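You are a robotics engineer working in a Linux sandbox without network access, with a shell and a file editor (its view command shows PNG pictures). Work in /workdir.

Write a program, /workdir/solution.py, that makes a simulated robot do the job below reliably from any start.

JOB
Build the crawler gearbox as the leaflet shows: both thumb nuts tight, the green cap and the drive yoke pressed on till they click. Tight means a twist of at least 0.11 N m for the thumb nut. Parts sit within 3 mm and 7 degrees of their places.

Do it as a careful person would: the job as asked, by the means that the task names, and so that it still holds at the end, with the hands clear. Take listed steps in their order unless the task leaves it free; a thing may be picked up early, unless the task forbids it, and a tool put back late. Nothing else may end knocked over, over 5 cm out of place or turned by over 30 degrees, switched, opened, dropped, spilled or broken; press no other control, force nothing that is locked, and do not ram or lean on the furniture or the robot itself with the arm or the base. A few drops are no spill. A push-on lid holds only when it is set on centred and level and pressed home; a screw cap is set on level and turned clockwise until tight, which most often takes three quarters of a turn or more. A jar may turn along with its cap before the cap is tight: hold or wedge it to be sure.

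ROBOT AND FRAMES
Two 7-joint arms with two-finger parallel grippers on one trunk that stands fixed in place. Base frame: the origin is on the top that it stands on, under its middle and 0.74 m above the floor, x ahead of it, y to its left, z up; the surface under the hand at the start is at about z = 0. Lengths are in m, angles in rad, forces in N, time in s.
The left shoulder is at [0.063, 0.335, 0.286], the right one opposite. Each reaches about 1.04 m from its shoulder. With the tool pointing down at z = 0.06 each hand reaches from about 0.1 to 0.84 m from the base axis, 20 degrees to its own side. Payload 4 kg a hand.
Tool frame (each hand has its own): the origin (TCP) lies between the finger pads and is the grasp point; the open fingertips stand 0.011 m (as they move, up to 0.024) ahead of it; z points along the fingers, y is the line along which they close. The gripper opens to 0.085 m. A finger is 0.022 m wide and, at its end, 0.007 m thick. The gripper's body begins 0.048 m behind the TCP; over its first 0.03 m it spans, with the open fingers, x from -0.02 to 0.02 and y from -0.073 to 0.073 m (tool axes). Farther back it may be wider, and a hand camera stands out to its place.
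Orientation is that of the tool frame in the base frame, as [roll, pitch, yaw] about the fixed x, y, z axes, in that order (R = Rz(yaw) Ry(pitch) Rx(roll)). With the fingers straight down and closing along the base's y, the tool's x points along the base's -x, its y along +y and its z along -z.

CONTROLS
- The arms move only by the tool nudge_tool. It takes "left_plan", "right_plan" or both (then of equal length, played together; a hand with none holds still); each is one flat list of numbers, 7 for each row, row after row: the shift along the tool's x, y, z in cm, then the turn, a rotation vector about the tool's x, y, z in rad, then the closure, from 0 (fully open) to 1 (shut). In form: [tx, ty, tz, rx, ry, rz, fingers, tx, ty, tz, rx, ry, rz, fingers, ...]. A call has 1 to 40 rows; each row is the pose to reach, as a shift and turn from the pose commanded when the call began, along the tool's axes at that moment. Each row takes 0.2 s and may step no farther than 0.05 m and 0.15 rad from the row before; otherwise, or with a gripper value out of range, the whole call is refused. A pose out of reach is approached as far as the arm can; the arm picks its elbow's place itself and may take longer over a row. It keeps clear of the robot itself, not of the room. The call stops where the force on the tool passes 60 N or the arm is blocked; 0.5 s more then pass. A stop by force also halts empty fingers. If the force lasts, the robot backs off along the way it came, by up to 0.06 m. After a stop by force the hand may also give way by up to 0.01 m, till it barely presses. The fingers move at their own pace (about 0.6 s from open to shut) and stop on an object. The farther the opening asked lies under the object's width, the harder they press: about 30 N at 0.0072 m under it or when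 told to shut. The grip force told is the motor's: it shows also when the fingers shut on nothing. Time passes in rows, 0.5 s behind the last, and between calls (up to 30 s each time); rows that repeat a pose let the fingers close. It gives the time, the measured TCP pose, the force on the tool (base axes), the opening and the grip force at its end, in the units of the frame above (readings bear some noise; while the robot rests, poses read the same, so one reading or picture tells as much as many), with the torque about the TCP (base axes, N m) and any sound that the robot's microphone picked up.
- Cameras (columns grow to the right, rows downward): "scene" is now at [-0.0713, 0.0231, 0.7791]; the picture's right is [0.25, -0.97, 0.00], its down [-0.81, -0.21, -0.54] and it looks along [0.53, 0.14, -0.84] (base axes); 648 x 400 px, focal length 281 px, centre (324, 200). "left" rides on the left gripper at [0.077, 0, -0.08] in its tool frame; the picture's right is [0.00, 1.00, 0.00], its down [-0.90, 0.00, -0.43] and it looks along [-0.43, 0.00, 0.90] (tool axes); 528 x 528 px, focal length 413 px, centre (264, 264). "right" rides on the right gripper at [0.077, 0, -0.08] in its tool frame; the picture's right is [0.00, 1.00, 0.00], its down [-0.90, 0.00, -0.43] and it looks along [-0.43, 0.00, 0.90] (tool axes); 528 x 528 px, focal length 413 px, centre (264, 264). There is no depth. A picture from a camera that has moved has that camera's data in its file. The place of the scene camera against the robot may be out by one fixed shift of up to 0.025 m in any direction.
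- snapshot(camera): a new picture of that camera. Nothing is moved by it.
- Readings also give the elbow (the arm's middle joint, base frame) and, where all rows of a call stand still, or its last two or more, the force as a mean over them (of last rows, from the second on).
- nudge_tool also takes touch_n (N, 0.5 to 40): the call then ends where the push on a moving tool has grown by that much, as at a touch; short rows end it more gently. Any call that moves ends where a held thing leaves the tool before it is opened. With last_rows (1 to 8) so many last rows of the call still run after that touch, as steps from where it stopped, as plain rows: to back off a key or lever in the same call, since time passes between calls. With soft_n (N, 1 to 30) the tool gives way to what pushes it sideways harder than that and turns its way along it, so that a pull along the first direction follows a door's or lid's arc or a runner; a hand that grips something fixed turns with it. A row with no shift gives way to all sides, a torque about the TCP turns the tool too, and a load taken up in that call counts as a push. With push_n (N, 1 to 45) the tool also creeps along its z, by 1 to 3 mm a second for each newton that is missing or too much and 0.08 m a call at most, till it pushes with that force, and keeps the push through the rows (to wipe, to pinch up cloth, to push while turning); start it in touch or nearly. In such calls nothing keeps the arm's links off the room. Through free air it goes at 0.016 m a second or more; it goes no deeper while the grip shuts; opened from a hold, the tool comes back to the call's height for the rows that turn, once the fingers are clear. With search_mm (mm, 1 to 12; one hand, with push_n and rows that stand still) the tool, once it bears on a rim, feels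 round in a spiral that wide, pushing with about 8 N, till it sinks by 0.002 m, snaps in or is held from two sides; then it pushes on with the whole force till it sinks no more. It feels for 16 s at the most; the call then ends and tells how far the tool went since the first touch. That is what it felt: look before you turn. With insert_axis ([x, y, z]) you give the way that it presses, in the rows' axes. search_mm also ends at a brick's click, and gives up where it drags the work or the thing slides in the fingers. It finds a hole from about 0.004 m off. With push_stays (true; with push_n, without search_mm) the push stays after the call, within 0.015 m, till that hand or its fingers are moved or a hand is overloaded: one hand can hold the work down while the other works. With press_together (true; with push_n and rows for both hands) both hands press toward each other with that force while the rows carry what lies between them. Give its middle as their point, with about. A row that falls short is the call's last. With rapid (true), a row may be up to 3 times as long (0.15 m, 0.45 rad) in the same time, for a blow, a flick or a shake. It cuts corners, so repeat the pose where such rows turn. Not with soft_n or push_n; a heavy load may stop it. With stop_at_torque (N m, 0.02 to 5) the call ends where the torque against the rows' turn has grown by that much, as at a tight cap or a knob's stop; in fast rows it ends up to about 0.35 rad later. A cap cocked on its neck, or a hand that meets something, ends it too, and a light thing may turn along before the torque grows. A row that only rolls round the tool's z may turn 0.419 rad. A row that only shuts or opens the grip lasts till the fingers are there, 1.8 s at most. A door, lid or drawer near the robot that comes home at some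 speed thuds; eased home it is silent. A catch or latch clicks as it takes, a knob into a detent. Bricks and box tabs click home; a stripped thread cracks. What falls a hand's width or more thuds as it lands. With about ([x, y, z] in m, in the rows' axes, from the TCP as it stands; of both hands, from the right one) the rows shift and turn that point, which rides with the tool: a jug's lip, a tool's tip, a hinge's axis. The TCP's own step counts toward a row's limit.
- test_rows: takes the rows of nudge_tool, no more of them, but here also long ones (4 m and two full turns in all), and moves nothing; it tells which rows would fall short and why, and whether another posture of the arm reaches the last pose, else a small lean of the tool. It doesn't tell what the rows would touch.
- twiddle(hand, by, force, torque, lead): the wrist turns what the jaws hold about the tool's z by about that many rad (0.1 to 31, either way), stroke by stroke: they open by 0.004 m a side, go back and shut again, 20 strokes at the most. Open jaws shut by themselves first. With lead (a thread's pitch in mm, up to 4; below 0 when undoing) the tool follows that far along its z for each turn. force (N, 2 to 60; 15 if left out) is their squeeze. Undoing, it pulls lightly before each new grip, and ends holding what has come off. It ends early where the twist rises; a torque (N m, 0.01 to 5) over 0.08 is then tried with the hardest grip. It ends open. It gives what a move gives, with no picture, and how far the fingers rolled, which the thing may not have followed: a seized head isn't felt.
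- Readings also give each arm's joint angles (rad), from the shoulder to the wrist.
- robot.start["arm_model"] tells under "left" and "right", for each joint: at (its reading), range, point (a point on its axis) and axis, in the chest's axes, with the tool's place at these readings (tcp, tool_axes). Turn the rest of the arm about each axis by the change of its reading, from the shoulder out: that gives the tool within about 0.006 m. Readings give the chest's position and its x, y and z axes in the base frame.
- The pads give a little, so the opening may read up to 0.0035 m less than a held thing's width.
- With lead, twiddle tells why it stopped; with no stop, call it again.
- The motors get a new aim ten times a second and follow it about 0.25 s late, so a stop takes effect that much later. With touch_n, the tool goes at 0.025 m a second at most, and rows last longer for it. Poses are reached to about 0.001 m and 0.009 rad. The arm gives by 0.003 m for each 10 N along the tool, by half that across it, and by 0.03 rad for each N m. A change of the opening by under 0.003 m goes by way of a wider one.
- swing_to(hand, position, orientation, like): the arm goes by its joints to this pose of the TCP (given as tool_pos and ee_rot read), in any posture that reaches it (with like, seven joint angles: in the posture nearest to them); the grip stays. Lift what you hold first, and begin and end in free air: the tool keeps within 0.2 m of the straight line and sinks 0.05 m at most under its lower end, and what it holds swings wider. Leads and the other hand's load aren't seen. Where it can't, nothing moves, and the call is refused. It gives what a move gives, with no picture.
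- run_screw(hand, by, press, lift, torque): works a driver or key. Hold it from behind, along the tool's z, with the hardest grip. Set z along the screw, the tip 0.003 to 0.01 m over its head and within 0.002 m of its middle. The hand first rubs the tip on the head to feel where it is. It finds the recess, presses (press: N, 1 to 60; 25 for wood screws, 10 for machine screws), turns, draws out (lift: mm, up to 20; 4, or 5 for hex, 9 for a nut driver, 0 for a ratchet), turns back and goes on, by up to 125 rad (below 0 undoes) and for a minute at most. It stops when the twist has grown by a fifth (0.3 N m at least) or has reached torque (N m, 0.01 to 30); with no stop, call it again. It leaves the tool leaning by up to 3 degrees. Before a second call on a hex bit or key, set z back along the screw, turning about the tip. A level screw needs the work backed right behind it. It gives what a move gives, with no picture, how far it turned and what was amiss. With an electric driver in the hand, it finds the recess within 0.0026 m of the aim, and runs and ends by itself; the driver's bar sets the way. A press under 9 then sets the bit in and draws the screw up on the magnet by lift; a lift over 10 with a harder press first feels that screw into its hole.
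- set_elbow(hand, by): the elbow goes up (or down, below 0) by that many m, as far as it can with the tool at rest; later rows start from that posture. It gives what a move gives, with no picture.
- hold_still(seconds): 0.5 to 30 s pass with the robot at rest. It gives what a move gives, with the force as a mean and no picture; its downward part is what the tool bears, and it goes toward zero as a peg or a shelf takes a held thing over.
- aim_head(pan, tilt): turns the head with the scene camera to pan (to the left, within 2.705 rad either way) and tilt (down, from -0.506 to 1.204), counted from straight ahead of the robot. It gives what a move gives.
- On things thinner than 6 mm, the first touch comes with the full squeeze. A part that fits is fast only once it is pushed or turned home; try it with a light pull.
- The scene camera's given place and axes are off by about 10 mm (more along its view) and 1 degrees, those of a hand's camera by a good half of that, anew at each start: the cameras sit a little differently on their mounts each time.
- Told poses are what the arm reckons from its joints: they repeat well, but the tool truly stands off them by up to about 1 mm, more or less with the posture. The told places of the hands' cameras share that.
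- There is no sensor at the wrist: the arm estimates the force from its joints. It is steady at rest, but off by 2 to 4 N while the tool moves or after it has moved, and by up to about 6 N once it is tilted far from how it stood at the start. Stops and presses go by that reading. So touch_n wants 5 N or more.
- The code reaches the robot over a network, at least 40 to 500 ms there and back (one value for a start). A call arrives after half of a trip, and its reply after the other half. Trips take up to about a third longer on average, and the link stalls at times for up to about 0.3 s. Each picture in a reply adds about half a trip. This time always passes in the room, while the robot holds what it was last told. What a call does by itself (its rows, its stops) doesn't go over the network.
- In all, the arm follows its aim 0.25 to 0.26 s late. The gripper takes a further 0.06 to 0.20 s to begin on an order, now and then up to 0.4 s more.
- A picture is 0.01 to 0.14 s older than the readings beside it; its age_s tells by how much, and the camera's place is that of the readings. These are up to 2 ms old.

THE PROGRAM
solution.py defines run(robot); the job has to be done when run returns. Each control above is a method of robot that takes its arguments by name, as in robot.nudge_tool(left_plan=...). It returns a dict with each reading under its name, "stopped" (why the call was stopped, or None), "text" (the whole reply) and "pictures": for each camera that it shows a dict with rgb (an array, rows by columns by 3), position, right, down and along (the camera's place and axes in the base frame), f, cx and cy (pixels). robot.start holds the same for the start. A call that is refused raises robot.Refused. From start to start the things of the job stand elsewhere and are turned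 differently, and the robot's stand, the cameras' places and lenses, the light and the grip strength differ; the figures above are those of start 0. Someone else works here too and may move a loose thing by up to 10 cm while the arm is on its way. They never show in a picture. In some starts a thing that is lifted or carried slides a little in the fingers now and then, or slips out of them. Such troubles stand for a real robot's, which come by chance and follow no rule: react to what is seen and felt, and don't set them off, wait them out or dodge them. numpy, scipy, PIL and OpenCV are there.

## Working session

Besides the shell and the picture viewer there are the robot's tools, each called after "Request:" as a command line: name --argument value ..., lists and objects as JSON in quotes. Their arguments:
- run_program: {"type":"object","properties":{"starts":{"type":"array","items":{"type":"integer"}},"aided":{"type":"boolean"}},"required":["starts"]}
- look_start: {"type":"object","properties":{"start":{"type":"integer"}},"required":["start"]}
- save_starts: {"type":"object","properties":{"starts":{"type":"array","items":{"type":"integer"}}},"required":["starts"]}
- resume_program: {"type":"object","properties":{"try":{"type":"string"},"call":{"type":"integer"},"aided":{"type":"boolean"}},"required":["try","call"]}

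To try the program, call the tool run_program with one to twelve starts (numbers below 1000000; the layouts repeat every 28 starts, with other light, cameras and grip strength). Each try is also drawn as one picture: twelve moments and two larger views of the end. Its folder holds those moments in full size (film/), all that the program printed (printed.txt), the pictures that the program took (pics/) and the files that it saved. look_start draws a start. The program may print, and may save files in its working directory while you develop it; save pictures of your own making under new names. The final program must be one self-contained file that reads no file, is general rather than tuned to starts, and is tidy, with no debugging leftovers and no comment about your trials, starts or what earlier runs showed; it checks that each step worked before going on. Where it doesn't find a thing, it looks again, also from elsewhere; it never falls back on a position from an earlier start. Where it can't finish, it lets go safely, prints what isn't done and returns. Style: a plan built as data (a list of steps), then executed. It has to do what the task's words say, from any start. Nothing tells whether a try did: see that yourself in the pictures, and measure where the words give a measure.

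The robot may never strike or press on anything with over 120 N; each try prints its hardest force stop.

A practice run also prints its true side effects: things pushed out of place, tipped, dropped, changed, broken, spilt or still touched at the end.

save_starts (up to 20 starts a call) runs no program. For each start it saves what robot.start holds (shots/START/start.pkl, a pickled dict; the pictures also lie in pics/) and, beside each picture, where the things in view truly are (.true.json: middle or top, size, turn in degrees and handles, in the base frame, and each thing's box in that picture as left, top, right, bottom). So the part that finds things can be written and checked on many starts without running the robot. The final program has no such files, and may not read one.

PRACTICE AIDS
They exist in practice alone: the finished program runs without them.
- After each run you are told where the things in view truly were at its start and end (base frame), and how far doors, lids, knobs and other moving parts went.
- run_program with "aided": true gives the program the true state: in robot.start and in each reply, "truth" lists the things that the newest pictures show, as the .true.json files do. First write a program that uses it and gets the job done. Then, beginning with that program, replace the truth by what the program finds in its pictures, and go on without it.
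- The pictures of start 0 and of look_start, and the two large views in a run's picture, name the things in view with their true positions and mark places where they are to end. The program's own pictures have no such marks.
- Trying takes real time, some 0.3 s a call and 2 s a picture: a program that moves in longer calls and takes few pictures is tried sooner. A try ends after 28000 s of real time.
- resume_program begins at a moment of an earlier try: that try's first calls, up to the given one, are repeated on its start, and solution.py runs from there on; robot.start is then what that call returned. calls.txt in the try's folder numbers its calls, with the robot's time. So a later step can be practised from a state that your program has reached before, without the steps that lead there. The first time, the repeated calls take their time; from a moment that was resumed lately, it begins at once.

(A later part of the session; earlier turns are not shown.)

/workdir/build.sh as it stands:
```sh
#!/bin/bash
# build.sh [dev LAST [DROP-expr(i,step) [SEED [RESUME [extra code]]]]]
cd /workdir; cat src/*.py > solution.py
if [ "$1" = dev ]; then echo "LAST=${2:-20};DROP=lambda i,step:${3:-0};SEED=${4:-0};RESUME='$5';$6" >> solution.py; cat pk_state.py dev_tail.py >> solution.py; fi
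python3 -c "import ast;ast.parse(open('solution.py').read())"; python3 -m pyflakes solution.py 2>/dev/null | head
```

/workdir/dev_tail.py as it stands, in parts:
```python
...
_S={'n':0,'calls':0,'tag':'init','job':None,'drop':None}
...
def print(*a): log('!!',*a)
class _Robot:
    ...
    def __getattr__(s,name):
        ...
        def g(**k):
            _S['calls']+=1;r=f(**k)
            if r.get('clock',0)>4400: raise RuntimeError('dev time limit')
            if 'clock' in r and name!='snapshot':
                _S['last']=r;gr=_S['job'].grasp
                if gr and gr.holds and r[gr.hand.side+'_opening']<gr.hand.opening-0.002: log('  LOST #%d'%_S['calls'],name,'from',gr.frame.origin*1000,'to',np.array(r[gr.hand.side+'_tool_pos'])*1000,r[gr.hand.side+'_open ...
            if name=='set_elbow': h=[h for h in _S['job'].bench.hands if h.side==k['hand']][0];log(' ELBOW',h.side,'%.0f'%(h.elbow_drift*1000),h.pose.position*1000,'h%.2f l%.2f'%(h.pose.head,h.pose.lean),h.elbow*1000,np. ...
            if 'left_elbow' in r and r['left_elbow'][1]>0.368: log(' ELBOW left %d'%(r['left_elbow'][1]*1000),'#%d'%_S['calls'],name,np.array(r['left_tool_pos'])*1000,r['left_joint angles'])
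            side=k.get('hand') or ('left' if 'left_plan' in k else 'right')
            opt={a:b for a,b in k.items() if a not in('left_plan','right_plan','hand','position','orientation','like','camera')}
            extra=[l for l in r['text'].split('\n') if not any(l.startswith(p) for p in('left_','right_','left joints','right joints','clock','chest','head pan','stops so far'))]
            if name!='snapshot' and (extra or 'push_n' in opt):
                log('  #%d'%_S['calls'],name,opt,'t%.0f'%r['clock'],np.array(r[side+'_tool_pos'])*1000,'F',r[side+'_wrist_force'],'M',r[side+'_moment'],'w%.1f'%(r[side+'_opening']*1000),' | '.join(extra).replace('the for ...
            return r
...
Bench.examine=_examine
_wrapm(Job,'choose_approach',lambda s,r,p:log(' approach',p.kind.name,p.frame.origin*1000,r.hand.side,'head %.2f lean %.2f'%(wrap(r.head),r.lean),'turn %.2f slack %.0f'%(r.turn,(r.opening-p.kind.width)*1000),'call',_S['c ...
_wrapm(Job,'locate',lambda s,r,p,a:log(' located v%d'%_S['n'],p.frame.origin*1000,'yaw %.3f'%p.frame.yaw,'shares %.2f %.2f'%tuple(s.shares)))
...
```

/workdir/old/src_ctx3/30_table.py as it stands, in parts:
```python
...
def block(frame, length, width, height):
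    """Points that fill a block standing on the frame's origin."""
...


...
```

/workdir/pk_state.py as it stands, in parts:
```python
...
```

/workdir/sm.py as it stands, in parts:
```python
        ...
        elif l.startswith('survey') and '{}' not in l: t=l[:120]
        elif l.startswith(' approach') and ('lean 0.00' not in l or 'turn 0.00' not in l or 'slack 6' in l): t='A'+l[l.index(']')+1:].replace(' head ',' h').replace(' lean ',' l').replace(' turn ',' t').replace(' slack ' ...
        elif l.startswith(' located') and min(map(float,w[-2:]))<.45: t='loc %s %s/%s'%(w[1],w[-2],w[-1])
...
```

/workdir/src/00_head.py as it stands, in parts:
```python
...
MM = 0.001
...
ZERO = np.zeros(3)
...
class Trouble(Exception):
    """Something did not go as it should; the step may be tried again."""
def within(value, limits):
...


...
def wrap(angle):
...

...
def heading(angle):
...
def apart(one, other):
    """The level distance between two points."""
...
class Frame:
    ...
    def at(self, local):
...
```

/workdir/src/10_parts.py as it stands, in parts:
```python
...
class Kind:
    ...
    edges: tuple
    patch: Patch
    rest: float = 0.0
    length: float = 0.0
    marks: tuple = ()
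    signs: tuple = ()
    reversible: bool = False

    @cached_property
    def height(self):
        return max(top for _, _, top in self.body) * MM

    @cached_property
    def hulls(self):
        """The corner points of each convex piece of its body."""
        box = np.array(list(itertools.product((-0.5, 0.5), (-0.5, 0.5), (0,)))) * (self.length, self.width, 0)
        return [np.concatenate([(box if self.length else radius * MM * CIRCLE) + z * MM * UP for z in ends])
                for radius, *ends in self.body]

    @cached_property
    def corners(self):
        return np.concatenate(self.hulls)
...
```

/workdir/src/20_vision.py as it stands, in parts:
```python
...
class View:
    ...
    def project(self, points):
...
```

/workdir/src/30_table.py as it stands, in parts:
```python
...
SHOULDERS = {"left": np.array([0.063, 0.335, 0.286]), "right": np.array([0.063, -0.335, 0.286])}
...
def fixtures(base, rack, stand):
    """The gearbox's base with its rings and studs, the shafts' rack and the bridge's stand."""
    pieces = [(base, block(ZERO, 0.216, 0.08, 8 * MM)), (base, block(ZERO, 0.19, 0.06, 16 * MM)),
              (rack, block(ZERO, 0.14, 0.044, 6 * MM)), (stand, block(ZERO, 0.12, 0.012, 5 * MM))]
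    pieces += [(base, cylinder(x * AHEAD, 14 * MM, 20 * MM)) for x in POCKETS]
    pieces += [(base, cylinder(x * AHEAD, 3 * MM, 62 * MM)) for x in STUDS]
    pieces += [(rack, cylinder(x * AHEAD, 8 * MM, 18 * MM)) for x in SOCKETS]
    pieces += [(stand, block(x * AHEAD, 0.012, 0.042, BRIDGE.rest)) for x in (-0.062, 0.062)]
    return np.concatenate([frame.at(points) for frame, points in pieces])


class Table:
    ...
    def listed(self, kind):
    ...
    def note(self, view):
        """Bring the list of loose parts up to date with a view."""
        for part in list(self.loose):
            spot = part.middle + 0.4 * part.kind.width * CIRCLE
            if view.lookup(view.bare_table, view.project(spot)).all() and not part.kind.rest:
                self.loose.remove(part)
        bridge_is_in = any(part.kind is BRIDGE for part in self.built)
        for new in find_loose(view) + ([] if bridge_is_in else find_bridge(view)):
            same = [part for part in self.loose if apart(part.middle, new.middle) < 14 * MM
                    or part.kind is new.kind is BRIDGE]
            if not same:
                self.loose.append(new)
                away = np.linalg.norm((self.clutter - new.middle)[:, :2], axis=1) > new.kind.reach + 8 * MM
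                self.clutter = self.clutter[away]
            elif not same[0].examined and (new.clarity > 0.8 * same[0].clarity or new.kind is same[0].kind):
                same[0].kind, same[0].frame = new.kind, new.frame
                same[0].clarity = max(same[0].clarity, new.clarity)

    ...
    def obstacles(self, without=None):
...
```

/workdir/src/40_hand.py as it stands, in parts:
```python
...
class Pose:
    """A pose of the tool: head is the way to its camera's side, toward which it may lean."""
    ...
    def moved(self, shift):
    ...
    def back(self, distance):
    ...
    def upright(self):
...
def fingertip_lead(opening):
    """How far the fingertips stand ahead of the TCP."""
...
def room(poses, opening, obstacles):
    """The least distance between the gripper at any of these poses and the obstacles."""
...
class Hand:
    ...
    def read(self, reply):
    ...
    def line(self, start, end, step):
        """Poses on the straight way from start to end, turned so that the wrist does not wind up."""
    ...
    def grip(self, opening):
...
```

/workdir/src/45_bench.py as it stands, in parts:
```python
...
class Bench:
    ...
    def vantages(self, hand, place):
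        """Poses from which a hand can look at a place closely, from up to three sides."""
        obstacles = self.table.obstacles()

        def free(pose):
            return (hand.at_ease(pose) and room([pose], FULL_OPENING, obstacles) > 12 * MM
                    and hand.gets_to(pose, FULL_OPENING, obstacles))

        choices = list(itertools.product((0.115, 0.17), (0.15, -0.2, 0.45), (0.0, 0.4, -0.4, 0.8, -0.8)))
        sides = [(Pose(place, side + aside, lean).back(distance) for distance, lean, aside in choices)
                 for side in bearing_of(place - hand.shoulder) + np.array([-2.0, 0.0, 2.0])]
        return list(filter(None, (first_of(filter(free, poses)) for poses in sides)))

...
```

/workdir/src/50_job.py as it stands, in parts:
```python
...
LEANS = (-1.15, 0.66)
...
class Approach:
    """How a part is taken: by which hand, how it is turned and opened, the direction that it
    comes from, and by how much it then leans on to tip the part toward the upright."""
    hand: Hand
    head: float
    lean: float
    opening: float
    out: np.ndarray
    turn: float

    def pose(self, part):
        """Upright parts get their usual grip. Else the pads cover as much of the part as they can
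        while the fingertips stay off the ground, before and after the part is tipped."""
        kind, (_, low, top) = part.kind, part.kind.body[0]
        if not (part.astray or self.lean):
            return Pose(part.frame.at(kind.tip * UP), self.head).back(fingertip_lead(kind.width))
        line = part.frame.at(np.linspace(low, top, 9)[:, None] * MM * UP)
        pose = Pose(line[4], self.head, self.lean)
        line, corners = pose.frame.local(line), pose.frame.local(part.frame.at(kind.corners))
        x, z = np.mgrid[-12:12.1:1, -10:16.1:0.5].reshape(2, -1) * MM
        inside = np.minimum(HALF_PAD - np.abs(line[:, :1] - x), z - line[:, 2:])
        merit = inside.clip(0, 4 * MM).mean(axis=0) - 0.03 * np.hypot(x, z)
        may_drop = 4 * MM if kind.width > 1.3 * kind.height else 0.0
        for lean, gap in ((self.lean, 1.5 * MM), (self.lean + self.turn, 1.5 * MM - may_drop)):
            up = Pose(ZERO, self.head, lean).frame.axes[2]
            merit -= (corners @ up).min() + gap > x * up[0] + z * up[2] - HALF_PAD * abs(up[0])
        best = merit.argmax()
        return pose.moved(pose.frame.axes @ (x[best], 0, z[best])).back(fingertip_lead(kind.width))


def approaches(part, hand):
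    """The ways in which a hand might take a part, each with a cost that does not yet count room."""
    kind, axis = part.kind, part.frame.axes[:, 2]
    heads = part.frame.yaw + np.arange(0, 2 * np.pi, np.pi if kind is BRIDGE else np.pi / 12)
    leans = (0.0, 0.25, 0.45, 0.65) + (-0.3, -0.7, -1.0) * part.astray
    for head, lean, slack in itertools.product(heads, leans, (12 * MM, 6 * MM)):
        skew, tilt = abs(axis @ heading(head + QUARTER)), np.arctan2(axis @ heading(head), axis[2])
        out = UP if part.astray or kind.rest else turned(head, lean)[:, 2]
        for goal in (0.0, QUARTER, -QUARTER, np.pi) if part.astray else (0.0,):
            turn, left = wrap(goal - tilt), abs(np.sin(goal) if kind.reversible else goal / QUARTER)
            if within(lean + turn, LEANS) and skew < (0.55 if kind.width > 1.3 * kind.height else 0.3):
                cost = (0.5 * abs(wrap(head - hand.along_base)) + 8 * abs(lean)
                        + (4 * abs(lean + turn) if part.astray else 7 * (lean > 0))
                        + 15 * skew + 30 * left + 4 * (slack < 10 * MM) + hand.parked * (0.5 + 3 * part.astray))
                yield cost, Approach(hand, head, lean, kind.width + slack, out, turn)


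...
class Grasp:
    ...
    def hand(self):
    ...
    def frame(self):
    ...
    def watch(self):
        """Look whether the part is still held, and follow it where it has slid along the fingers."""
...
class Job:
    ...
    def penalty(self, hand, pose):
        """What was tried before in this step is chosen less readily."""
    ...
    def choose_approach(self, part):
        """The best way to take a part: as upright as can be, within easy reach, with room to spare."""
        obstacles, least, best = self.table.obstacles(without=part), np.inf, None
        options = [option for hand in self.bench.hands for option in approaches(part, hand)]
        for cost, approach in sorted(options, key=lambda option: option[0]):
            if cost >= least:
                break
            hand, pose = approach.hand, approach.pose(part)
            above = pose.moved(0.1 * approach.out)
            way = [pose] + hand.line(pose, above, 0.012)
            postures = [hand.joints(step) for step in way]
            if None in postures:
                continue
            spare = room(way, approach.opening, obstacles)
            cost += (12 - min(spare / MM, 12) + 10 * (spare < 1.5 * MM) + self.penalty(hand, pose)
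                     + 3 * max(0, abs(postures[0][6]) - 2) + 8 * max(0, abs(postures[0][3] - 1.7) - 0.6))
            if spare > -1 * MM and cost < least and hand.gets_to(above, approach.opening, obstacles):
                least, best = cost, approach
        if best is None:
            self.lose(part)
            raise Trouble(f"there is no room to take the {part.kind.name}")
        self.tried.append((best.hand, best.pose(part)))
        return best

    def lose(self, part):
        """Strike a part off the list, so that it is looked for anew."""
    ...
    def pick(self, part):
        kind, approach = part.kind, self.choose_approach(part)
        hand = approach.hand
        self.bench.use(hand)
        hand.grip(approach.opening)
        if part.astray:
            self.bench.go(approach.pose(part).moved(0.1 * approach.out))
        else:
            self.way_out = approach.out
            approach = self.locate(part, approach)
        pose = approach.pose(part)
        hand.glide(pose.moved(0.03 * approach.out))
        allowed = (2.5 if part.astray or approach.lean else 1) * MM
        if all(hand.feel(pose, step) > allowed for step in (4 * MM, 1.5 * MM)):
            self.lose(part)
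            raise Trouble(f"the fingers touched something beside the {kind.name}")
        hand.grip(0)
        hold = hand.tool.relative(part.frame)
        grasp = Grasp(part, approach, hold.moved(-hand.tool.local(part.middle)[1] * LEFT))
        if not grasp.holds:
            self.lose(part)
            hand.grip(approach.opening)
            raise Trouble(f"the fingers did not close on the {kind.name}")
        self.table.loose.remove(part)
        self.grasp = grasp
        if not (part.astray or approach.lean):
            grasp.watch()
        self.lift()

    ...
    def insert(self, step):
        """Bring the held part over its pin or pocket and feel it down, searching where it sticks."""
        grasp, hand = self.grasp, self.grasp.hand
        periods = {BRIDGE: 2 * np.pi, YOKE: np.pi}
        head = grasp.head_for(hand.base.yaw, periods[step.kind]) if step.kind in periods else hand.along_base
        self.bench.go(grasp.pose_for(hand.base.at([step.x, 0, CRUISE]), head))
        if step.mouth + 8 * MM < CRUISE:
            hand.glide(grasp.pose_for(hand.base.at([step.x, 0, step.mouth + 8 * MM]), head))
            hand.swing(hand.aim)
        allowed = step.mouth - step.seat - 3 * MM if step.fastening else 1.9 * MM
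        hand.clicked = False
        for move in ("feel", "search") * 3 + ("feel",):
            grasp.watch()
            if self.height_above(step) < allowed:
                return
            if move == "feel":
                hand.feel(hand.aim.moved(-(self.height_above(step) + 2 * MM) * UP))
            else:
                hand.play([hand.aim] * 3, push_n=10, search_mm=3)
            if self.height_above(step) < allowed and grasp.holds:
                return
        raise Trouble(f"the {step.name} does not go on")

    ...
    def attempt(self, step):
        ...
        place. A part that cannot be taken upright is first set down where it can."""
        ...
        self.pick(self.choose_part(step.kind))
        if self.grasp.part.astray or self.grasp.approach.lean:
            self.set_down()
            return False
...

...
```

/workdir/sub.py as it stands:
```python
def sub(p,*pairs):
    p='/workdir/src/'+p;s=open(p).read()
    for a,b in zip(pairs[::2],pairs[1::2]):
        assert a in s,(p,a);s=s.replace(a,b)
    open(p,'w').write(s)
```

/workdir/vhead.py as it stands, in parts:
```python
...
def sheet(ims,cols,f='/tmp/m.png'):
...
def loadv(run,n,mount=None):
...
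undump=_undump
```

View /tmp/m.png

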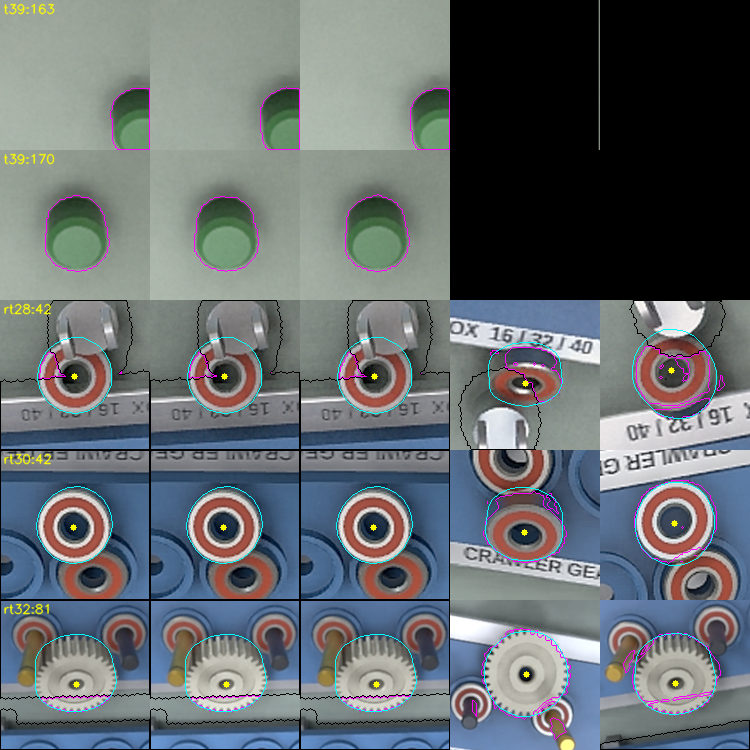

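```bash
cd /workdir; python3 - <<'E'
from sub import sub
sub('45_bench.py',
'''        sides = [(Pose(place, side + aside, lean).back(distance) for distance, lean, aside in choices)
''','''        sides = [[Pose(place, side + aside, lean).back(distance) for distance, lean, aside in choices]
''')
sub('50_job.py',
'''    leans = (0.0, 0.25, 0.45, 0.65) + (-0.3, -0.7, -1.0) * part.astray
''','''    leans = (0.0, 0.25, 0.45, 0.65) + ((-0.3, -0.7, -1.0) if part.astray else ())
''',
'10 * (spare < 1.5 * MM)','10 * (spare < 2.5 * MM)',
'if step.fastening else 1.9 * MM','if step.fastening else 2.5 * MM',
'''            self.lose(part)
            raise Trouble(f"the fingers touched something beside''','''            if part.examined:
                self.lose(part)
            raise Trouble(f"the fingers touched something beside''')
sub('30_table.py',
'''            if not same:
                self.loose.append(new)
''','''            if any(apart(new.middle, shoulder) < 0.06 for shoulder in SHOULDERS.values()):
                continue
            if not same:
                self.loose.append(new)
''')
E
cat > t29.py <<'E'
# offline: choose_approach + set-down search for the part of an examine dump
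from vhead import *
import time
for a in sys.argv[1:]:
    run,n=a.split(':');d=undump(f'runs/{run}/ex{int(n):03d}.pkl');step=glob.glob(f'runs/{run}/v{int(n):03d}_*')[0][-6:-4]
    job,i,calls,_=undump(f'runs/{run}/state{step}.pkl');T=job.table;part=d['part'];t=time.time()
    old=min(T.listed(part.kind),key=lambda p:apart(p.middle,job.bench.hand.base.origin));T.loose.remove(old);T.loose.append(part)
    print(a,part.kind.name,part.middle*1000,[len(job.bench.vantages(h,part.middle)) for h in job.bench.hands],end=' ')
    for k in range(3):
        try: ap=job.choose_approach(part)
        except Trouble as e: print(e);break
        pose=ap.pose(part);print('|',ap.hand.side,'h%.2f l%.2f t%.2f'%(wrap(ap.head),ap.lean,ap.turn),'room %.1f'%(room([pose],ap.opening,T.obstacles(part))*1000),'slack %.0f'%((ap.opening-part.kind.width)*1000),end=' ')
    print('%.1fs'%(time.time()-t))
E
python3 t29.py 025_start28:42 025_start30:42 025_start32:81 025_start31:41 025_start33:144 025_start38:35 025_start41:42 025_start37:84
```

```text
025_start28:42 bearing [227.11 -21.24   7.88] [3, 3] | right h0.01 l0.00 t0.39 room 3.8 slack 12 | right h-3.13 l0.00 t-0.39 room 3.8 slack 12 | left h-3.13 l0.00 t-0.39 room 3.8 slack 12 4.0s
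025_start30:42 bearing [207.9  -11.4   22.22] [3, 3] | right h-2.86 l0.25 t-0.36 room -1.0 slack 12 | right h0.02 l-0.30 t0.33 room -0.0 slack 12 | right h2.90 l-0.30 t-0.29 room 2.0 slack 12 7.7s
025_start32:81 idler gear [246.98  39.87  25.31] [3, 3] | right h0.01 l0.00 t-0.23 room -0.6 slack 12 | right h-3.13 l0.00 t0.23 room -0.6 slack 12 | right h1.32 l0.25 t-0.13 room 1.5 slack 12 5.9s
025_start31:41 bearing [441.79  24.06   3.5 ] [3, 3] | right h2.88 l0.00 t0.00 room 11.6 slack 12 | left h-2.88 l0.00 t0.00 room 11.6 slack 12 | right h-2.88 l0.00 t0.00 room 11.6 slack 12 0.7s
025_start33:144 bearing [228.97  36.32   3.5 ] [3, 3] | right h1.83 l0.00 t0.00 room 15.4 slack 12 | right h2.36 l0.00 t0.00 room 14.1 slack 12 | left h-1.31 l0.00 t0.00 room 15.4 slack 12 0.5s
025_start38:35 bearing [224.73   1.29   3.5 ] [3, 3] | right h0.00 l0.00 t0.00 room 2.7 slack 12 | right h-3.14 l0.00 t0.00 room 2.7 slack 12 | left h0.00 l0.00 t0.00 room 2.7 slack 12 2.1s
025_start41:42 bearing [280.12  62.17   3.5 ] [3, 3] | right h0.00 l0.00 t0.00 room 1.7 slack 12 | right h-3.14 l0.00 t0.00 room 1.7 slack 12 | left h0.00 l0.00 t0.00 room 1.7 slack 12 5.3s
025_start37:84 large gear [ 263.06 -178.18    7.5 ] [3, 3] | left h-1.57 l0.00 t0.00 room 16.6 slack 12 | left h-1.05 l0.00 t0.00 room 13.8 slack 12 | right h1.57 l0.00 t0.00 room 16.6 slack 12 0.4s
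```

```bash
cd /workdir; grep "^cal" runs/025_start38/log.txt; cat > t30.py <<'E'
from vhead import *
ims=[]
for n in (26,27):
    V=loadv('025_start38',n);B=V.base
    s,t=np.meshgrid(np.arange(-125,125,.25),np.arange(-55,55,.25))
    P=B.at(np.stack([s,t,0*s+8],-1)*MM);im=cv2.remap(V.rgb,V.project(P).astype(np.float32),None,cv2.INTER_CUBIC).copy()
    for y in (-40,40): 
        for x in range(0,1000,40): cv2.line(im,(x,int((y+55)*4)),(x+12,int((y+55)*4)),(255,0,0),1)
    for x in (-108,108): cv2.line(im,(int((x+125)*4),150),(int((x+125)*4),290),(255,0,0),1)
    ims.append(im)
sheet(ims,1)
E
python3 t30.py
```

```text
cal left [-3.2 -2.  -2.8  6.4 -2.1  0.6] [276.1 -93.3  -0. ] -1.5701
cal right [ 1.8 -1.3 -4.6  5.2 -0.7  2.6] [278.  -93.2  -0. ] -1.5707
```

View /tmp/m.png

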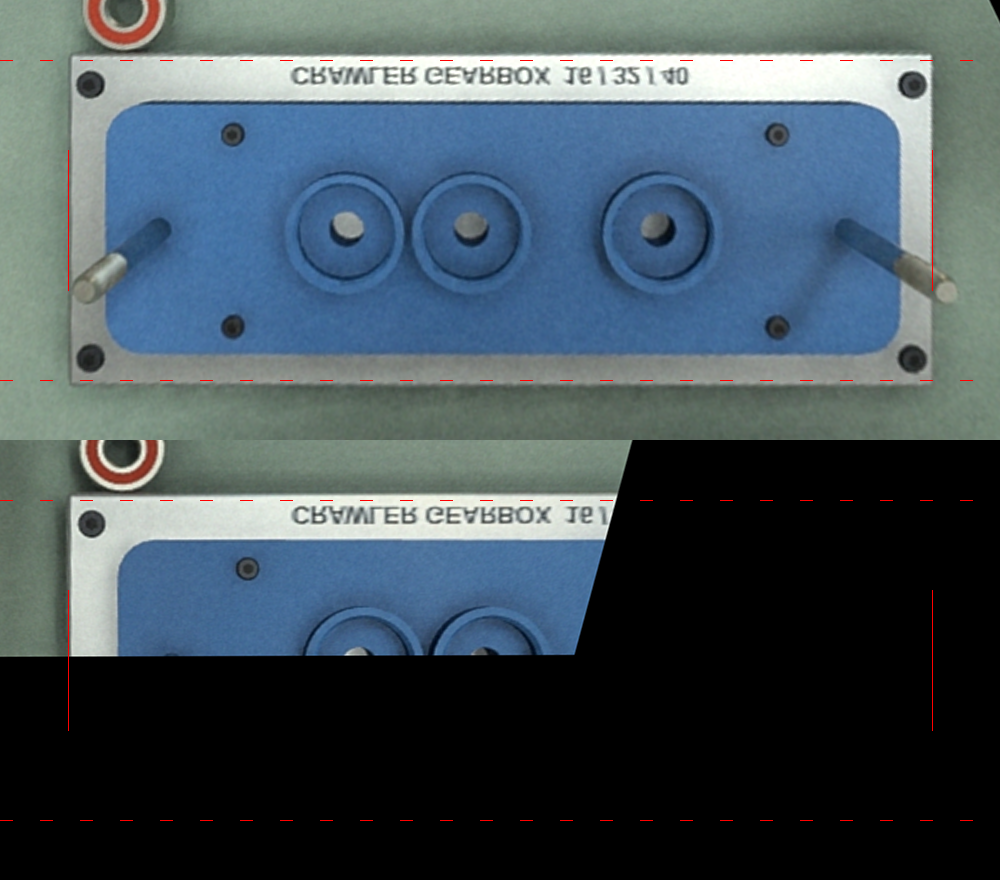

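```bash
cd /workdir; python3 - <<'E'
from sub import sub
sub('30_table.py','block(ZERO, 0.216, 0.08, 8 * MM)','block(ZERO, 0.216, 0.083, 8 * MM)')
sub('50_job.py',
'''    """How a part is taken: by which hand, how it is turned and opened, the direction that it
    comes from, and by how much it then leans on to tip the part toward the upright."""
    hand: Hand
    head: float
    lean: float
    opening: float
    out: np.ndarray
    turn: float
''','''    """How a part is taken: by which hand, how it is turned, set aside and opened, the direction that
    it comes from, and by how much it then leans on to tip the part toward the upright. Only from a
    direct approach can the part be built in."""
    hand: Hand
    head: float
    lean: float
    aside: float
    opening: float
    out: np.ndarray
    turn: float
    direct: bool
''',
'''        """Upright parts get their usual grip. Else''','''        """A direct approach has the usual grip. Else''',
'''        if not (part.astray or self.lean):
''','''        if self.direct:
''',
'''        return pose.moved(pose.frame.axes @ (x[best], 0, z[best])).back(fingertip_lead(kind.width))
''','''        shift = pose.frame.axes @ (x[best], 0, z[best]) + self.aside * heading(self.head)
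        return pose.moved(shift).back(fingertip_lead(kind.width))
''',
'''    for head, lean, slack in itertools.product(heads, leans, (12 * MM, 6 * MM)):
''','''    for head, lean, aside, slack in itertools.product(heads, leans, (0.0, 5 * MM, -5 * MM), (12 * MM, 6 * MM)):
        direct = not (part.astray or lean or aside)
''',
'''            if within(lean + turn, LEANS) and skew < (0.55 if kind.width > 1.3 * kind.height else 0.3):
                cost = (0.5 * abs(wrap(head - hand.along_base)) + 8 * abs(lean)
                        + (4 * abs(lean + turn) if part.astray else 7 * (lean > 0))
                        + 15 * skew + 30 * left + 4 * (slack < 10 * MM) + hand.parked * (0.5 + 3 * part.astray))
                yield cost, Approach(hand, head, lean, kind.width + slack, out, turn)
''','''            if within(lean + turn, LEANS) and skew < (0.55 if kind.flat else 0.3) and not (aside and abs(turn) > 0.6):
                cost = (0.5 * abs(wrap(head - hand.along_base)) + 8 * abs(lean) + 2.5 * bool(aside)
                        + (4 * abs(lean + turn) if part.astray else 7 * (not direct))
                        + 15 * skew + 30 * left + 4 * (slack < 10 * MM) + hand.parked * (0.5 + 3 * part.astray))
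                yield cost, Approach(hand, head, lean, aside, kind.width + slack, out, turn, direct)
''',
'may_drop = 4 * MM if kind.width > 1.3 * kind.height else 0.0','may_drop = 4 * MM * kind.flat',
'allowed = (2.5 if part.astray or approach.lean else 1) * MM','allowed = (1 if approach.direct else 2.5) * MM',
'''        if not (part.astray or approach.lean):
            grasp.watch()''','''        if approach.direct:
            grasp.watch()''',
'''        if self.grasp.part.astray or self.grasp.approach.lean:
''','''        if not self.grasp.approach.direct:
''')
sub('10_parts.py','''    @cached_property
    def hulls(self):''','''    @cached_property
    def flat(self):
        return self.width > 1.3 * self.height

    @cached_property
    def hulls(self):''')
s=open('dev_tail.py').read()
s=s.replace("'turn %.2f slack %.0f'%(r.turn,(r.opening-p.kind.width)*1000)","'turn %.2f slack %.0f'%(r.turn,(r.opening-p.kind.width)*1000)+(' aside%.0f'%(r.aside*1000) if r.aside else '')")
s=s.replace("r['left_elbow'][1]>0.368","r['left_elbow'][1]>0.376 and _S['calls']>8")
open('dev_tail.py','w').write(s)
s=open('sm.py').read()
s=s.replace("or 'slack 6' in l)","or 'slack 6' in l or 'aside' in l)")
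open('sm.py','w').write(s)
s=open('t29.py').read()
s=s.replace("'h%.2f l%.2f t%.2f'%(wrap(ap.head),ap.lean,ap.turn)","'h%.2f l%.2f t%.2f a%.0f'%(wrap(ap.head),ap.lean,ap.turn,ap.aside*1000)").replace("T=job.table;","T=job.table;T.fixed=np.concatenate([T.fixed,job.bench.hand.base.at(block(ZERO,.216,.083,.008))]);job.tried=[];")
open('t29.py','w').write(s)
E
python3 t29.py 025_start28:42 025_start30:42 025_start32:81 025_start38:35 025_start41:42
```

```text
025_start28:42 bearing [227.11 -21.24   7.88] [3, 3] | right h0.01 l0.00 t0.39 a0 room 3.6 slack 12 | right h-3.13 l0.00 t-0.39 a0 room 3.6 slack 12 | left h-3.13 l0.00 t-0.39 a0 room 3.6 slack 12 5.3s
025_start30:42 bearing [207.9  -11.4   22.22] [3, 3] | right h-2.86 l0.25 t-0.36 a0 room -1.0 slack 12 | right h0.28 l0.00 t0.36 a-5 room 0.2 slack 12 | right h2.90 l0.00 t-0.29 a5 room 1.1 slack 12 25.1s
025_start32:81 idler gear [246.98  39.87  25.31] [3, 3] | right h0.01 l0.00 t-0.23 a0 room -0.6 slack 12 | right h-3.13 l0.00 t0.23 a0 room -0.6 slack 12 | right h1.32 l0.25 t-0.13 a0 room 1.5 slack 12 21.0s
025_start38:35 bearing [224.73   1.29   3.5 ] [3, 3] | right h0.00 l0.25 t0.00 a-5 room 11.5 slack 12 | left h0.00 l0.25 t0.00 a-5 room 11.5 slack 12 | right h-3.14 l0.00 t0.00 a5 room 6.1 slack 12 5.5s
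025_start41:42 bearing [280.12  62.17   3.5 ] [3, 3] | left h-1.83 l0.25 t0.00 a-5 room 2.8 slack 12 | right h0.00 l0.00 t0.00 a0 room 1.1 slack 12 | right h-3.14 l0.00 t0.00 a0 room 1.1 slack 12 14.4s
```

```bash
cd /workdir; python3 - <<'E'
from sub import sub
sub('50_job.py','''(12 - min(spare / MM, 12) + 10 * (spare < 2.5 * MM) + self.penalty(hand, pose)''','''(np.interp(spare / MM, (-1, 3, 12), (28, 9, 0)) + self.penalty(hand, pose)''')
E
python3 t29.py 025_start30:42 025_start32:81 025_start41:42; ./build.sh dev 20 '0.12' 6
```

```text
025_start30:42 bearing [207.9  -11.4   22.22] [3, 3] | right h2.90 l-0.30 t-0.29 a0 room 2.0 slack 12 | right h-0.24 l0.25 t0.29 a0 room 1.7 slack 12 | left h-0.24 l0.25 t0.29 a0 room 1.7 slack 12 25.2s
025_start32:81 idler gear [246.98  39.87  25.31] [3, 3] | right h1.32 l0.25 t-0.13 a0 room 1.5 slack 12 | right h0.01 l0.00 t-0.23 a5 room 0.6 slack 12 | right h-3.13 l0.00 t0.23 a-5 room 0.6 slack 12 21.3s
025_start41:42 bearing [280.12  62.17   3.5 ] [3, 3] | right h0.00 l0.00 t0.00 a0 room 1.1 slack 12 | right h-3.14 l0.00 t0.00 a0 room 1.1 slack 12 | left h0.00 l0.00 t0.00 a0 room 1.1 slack 12 14.3s
```

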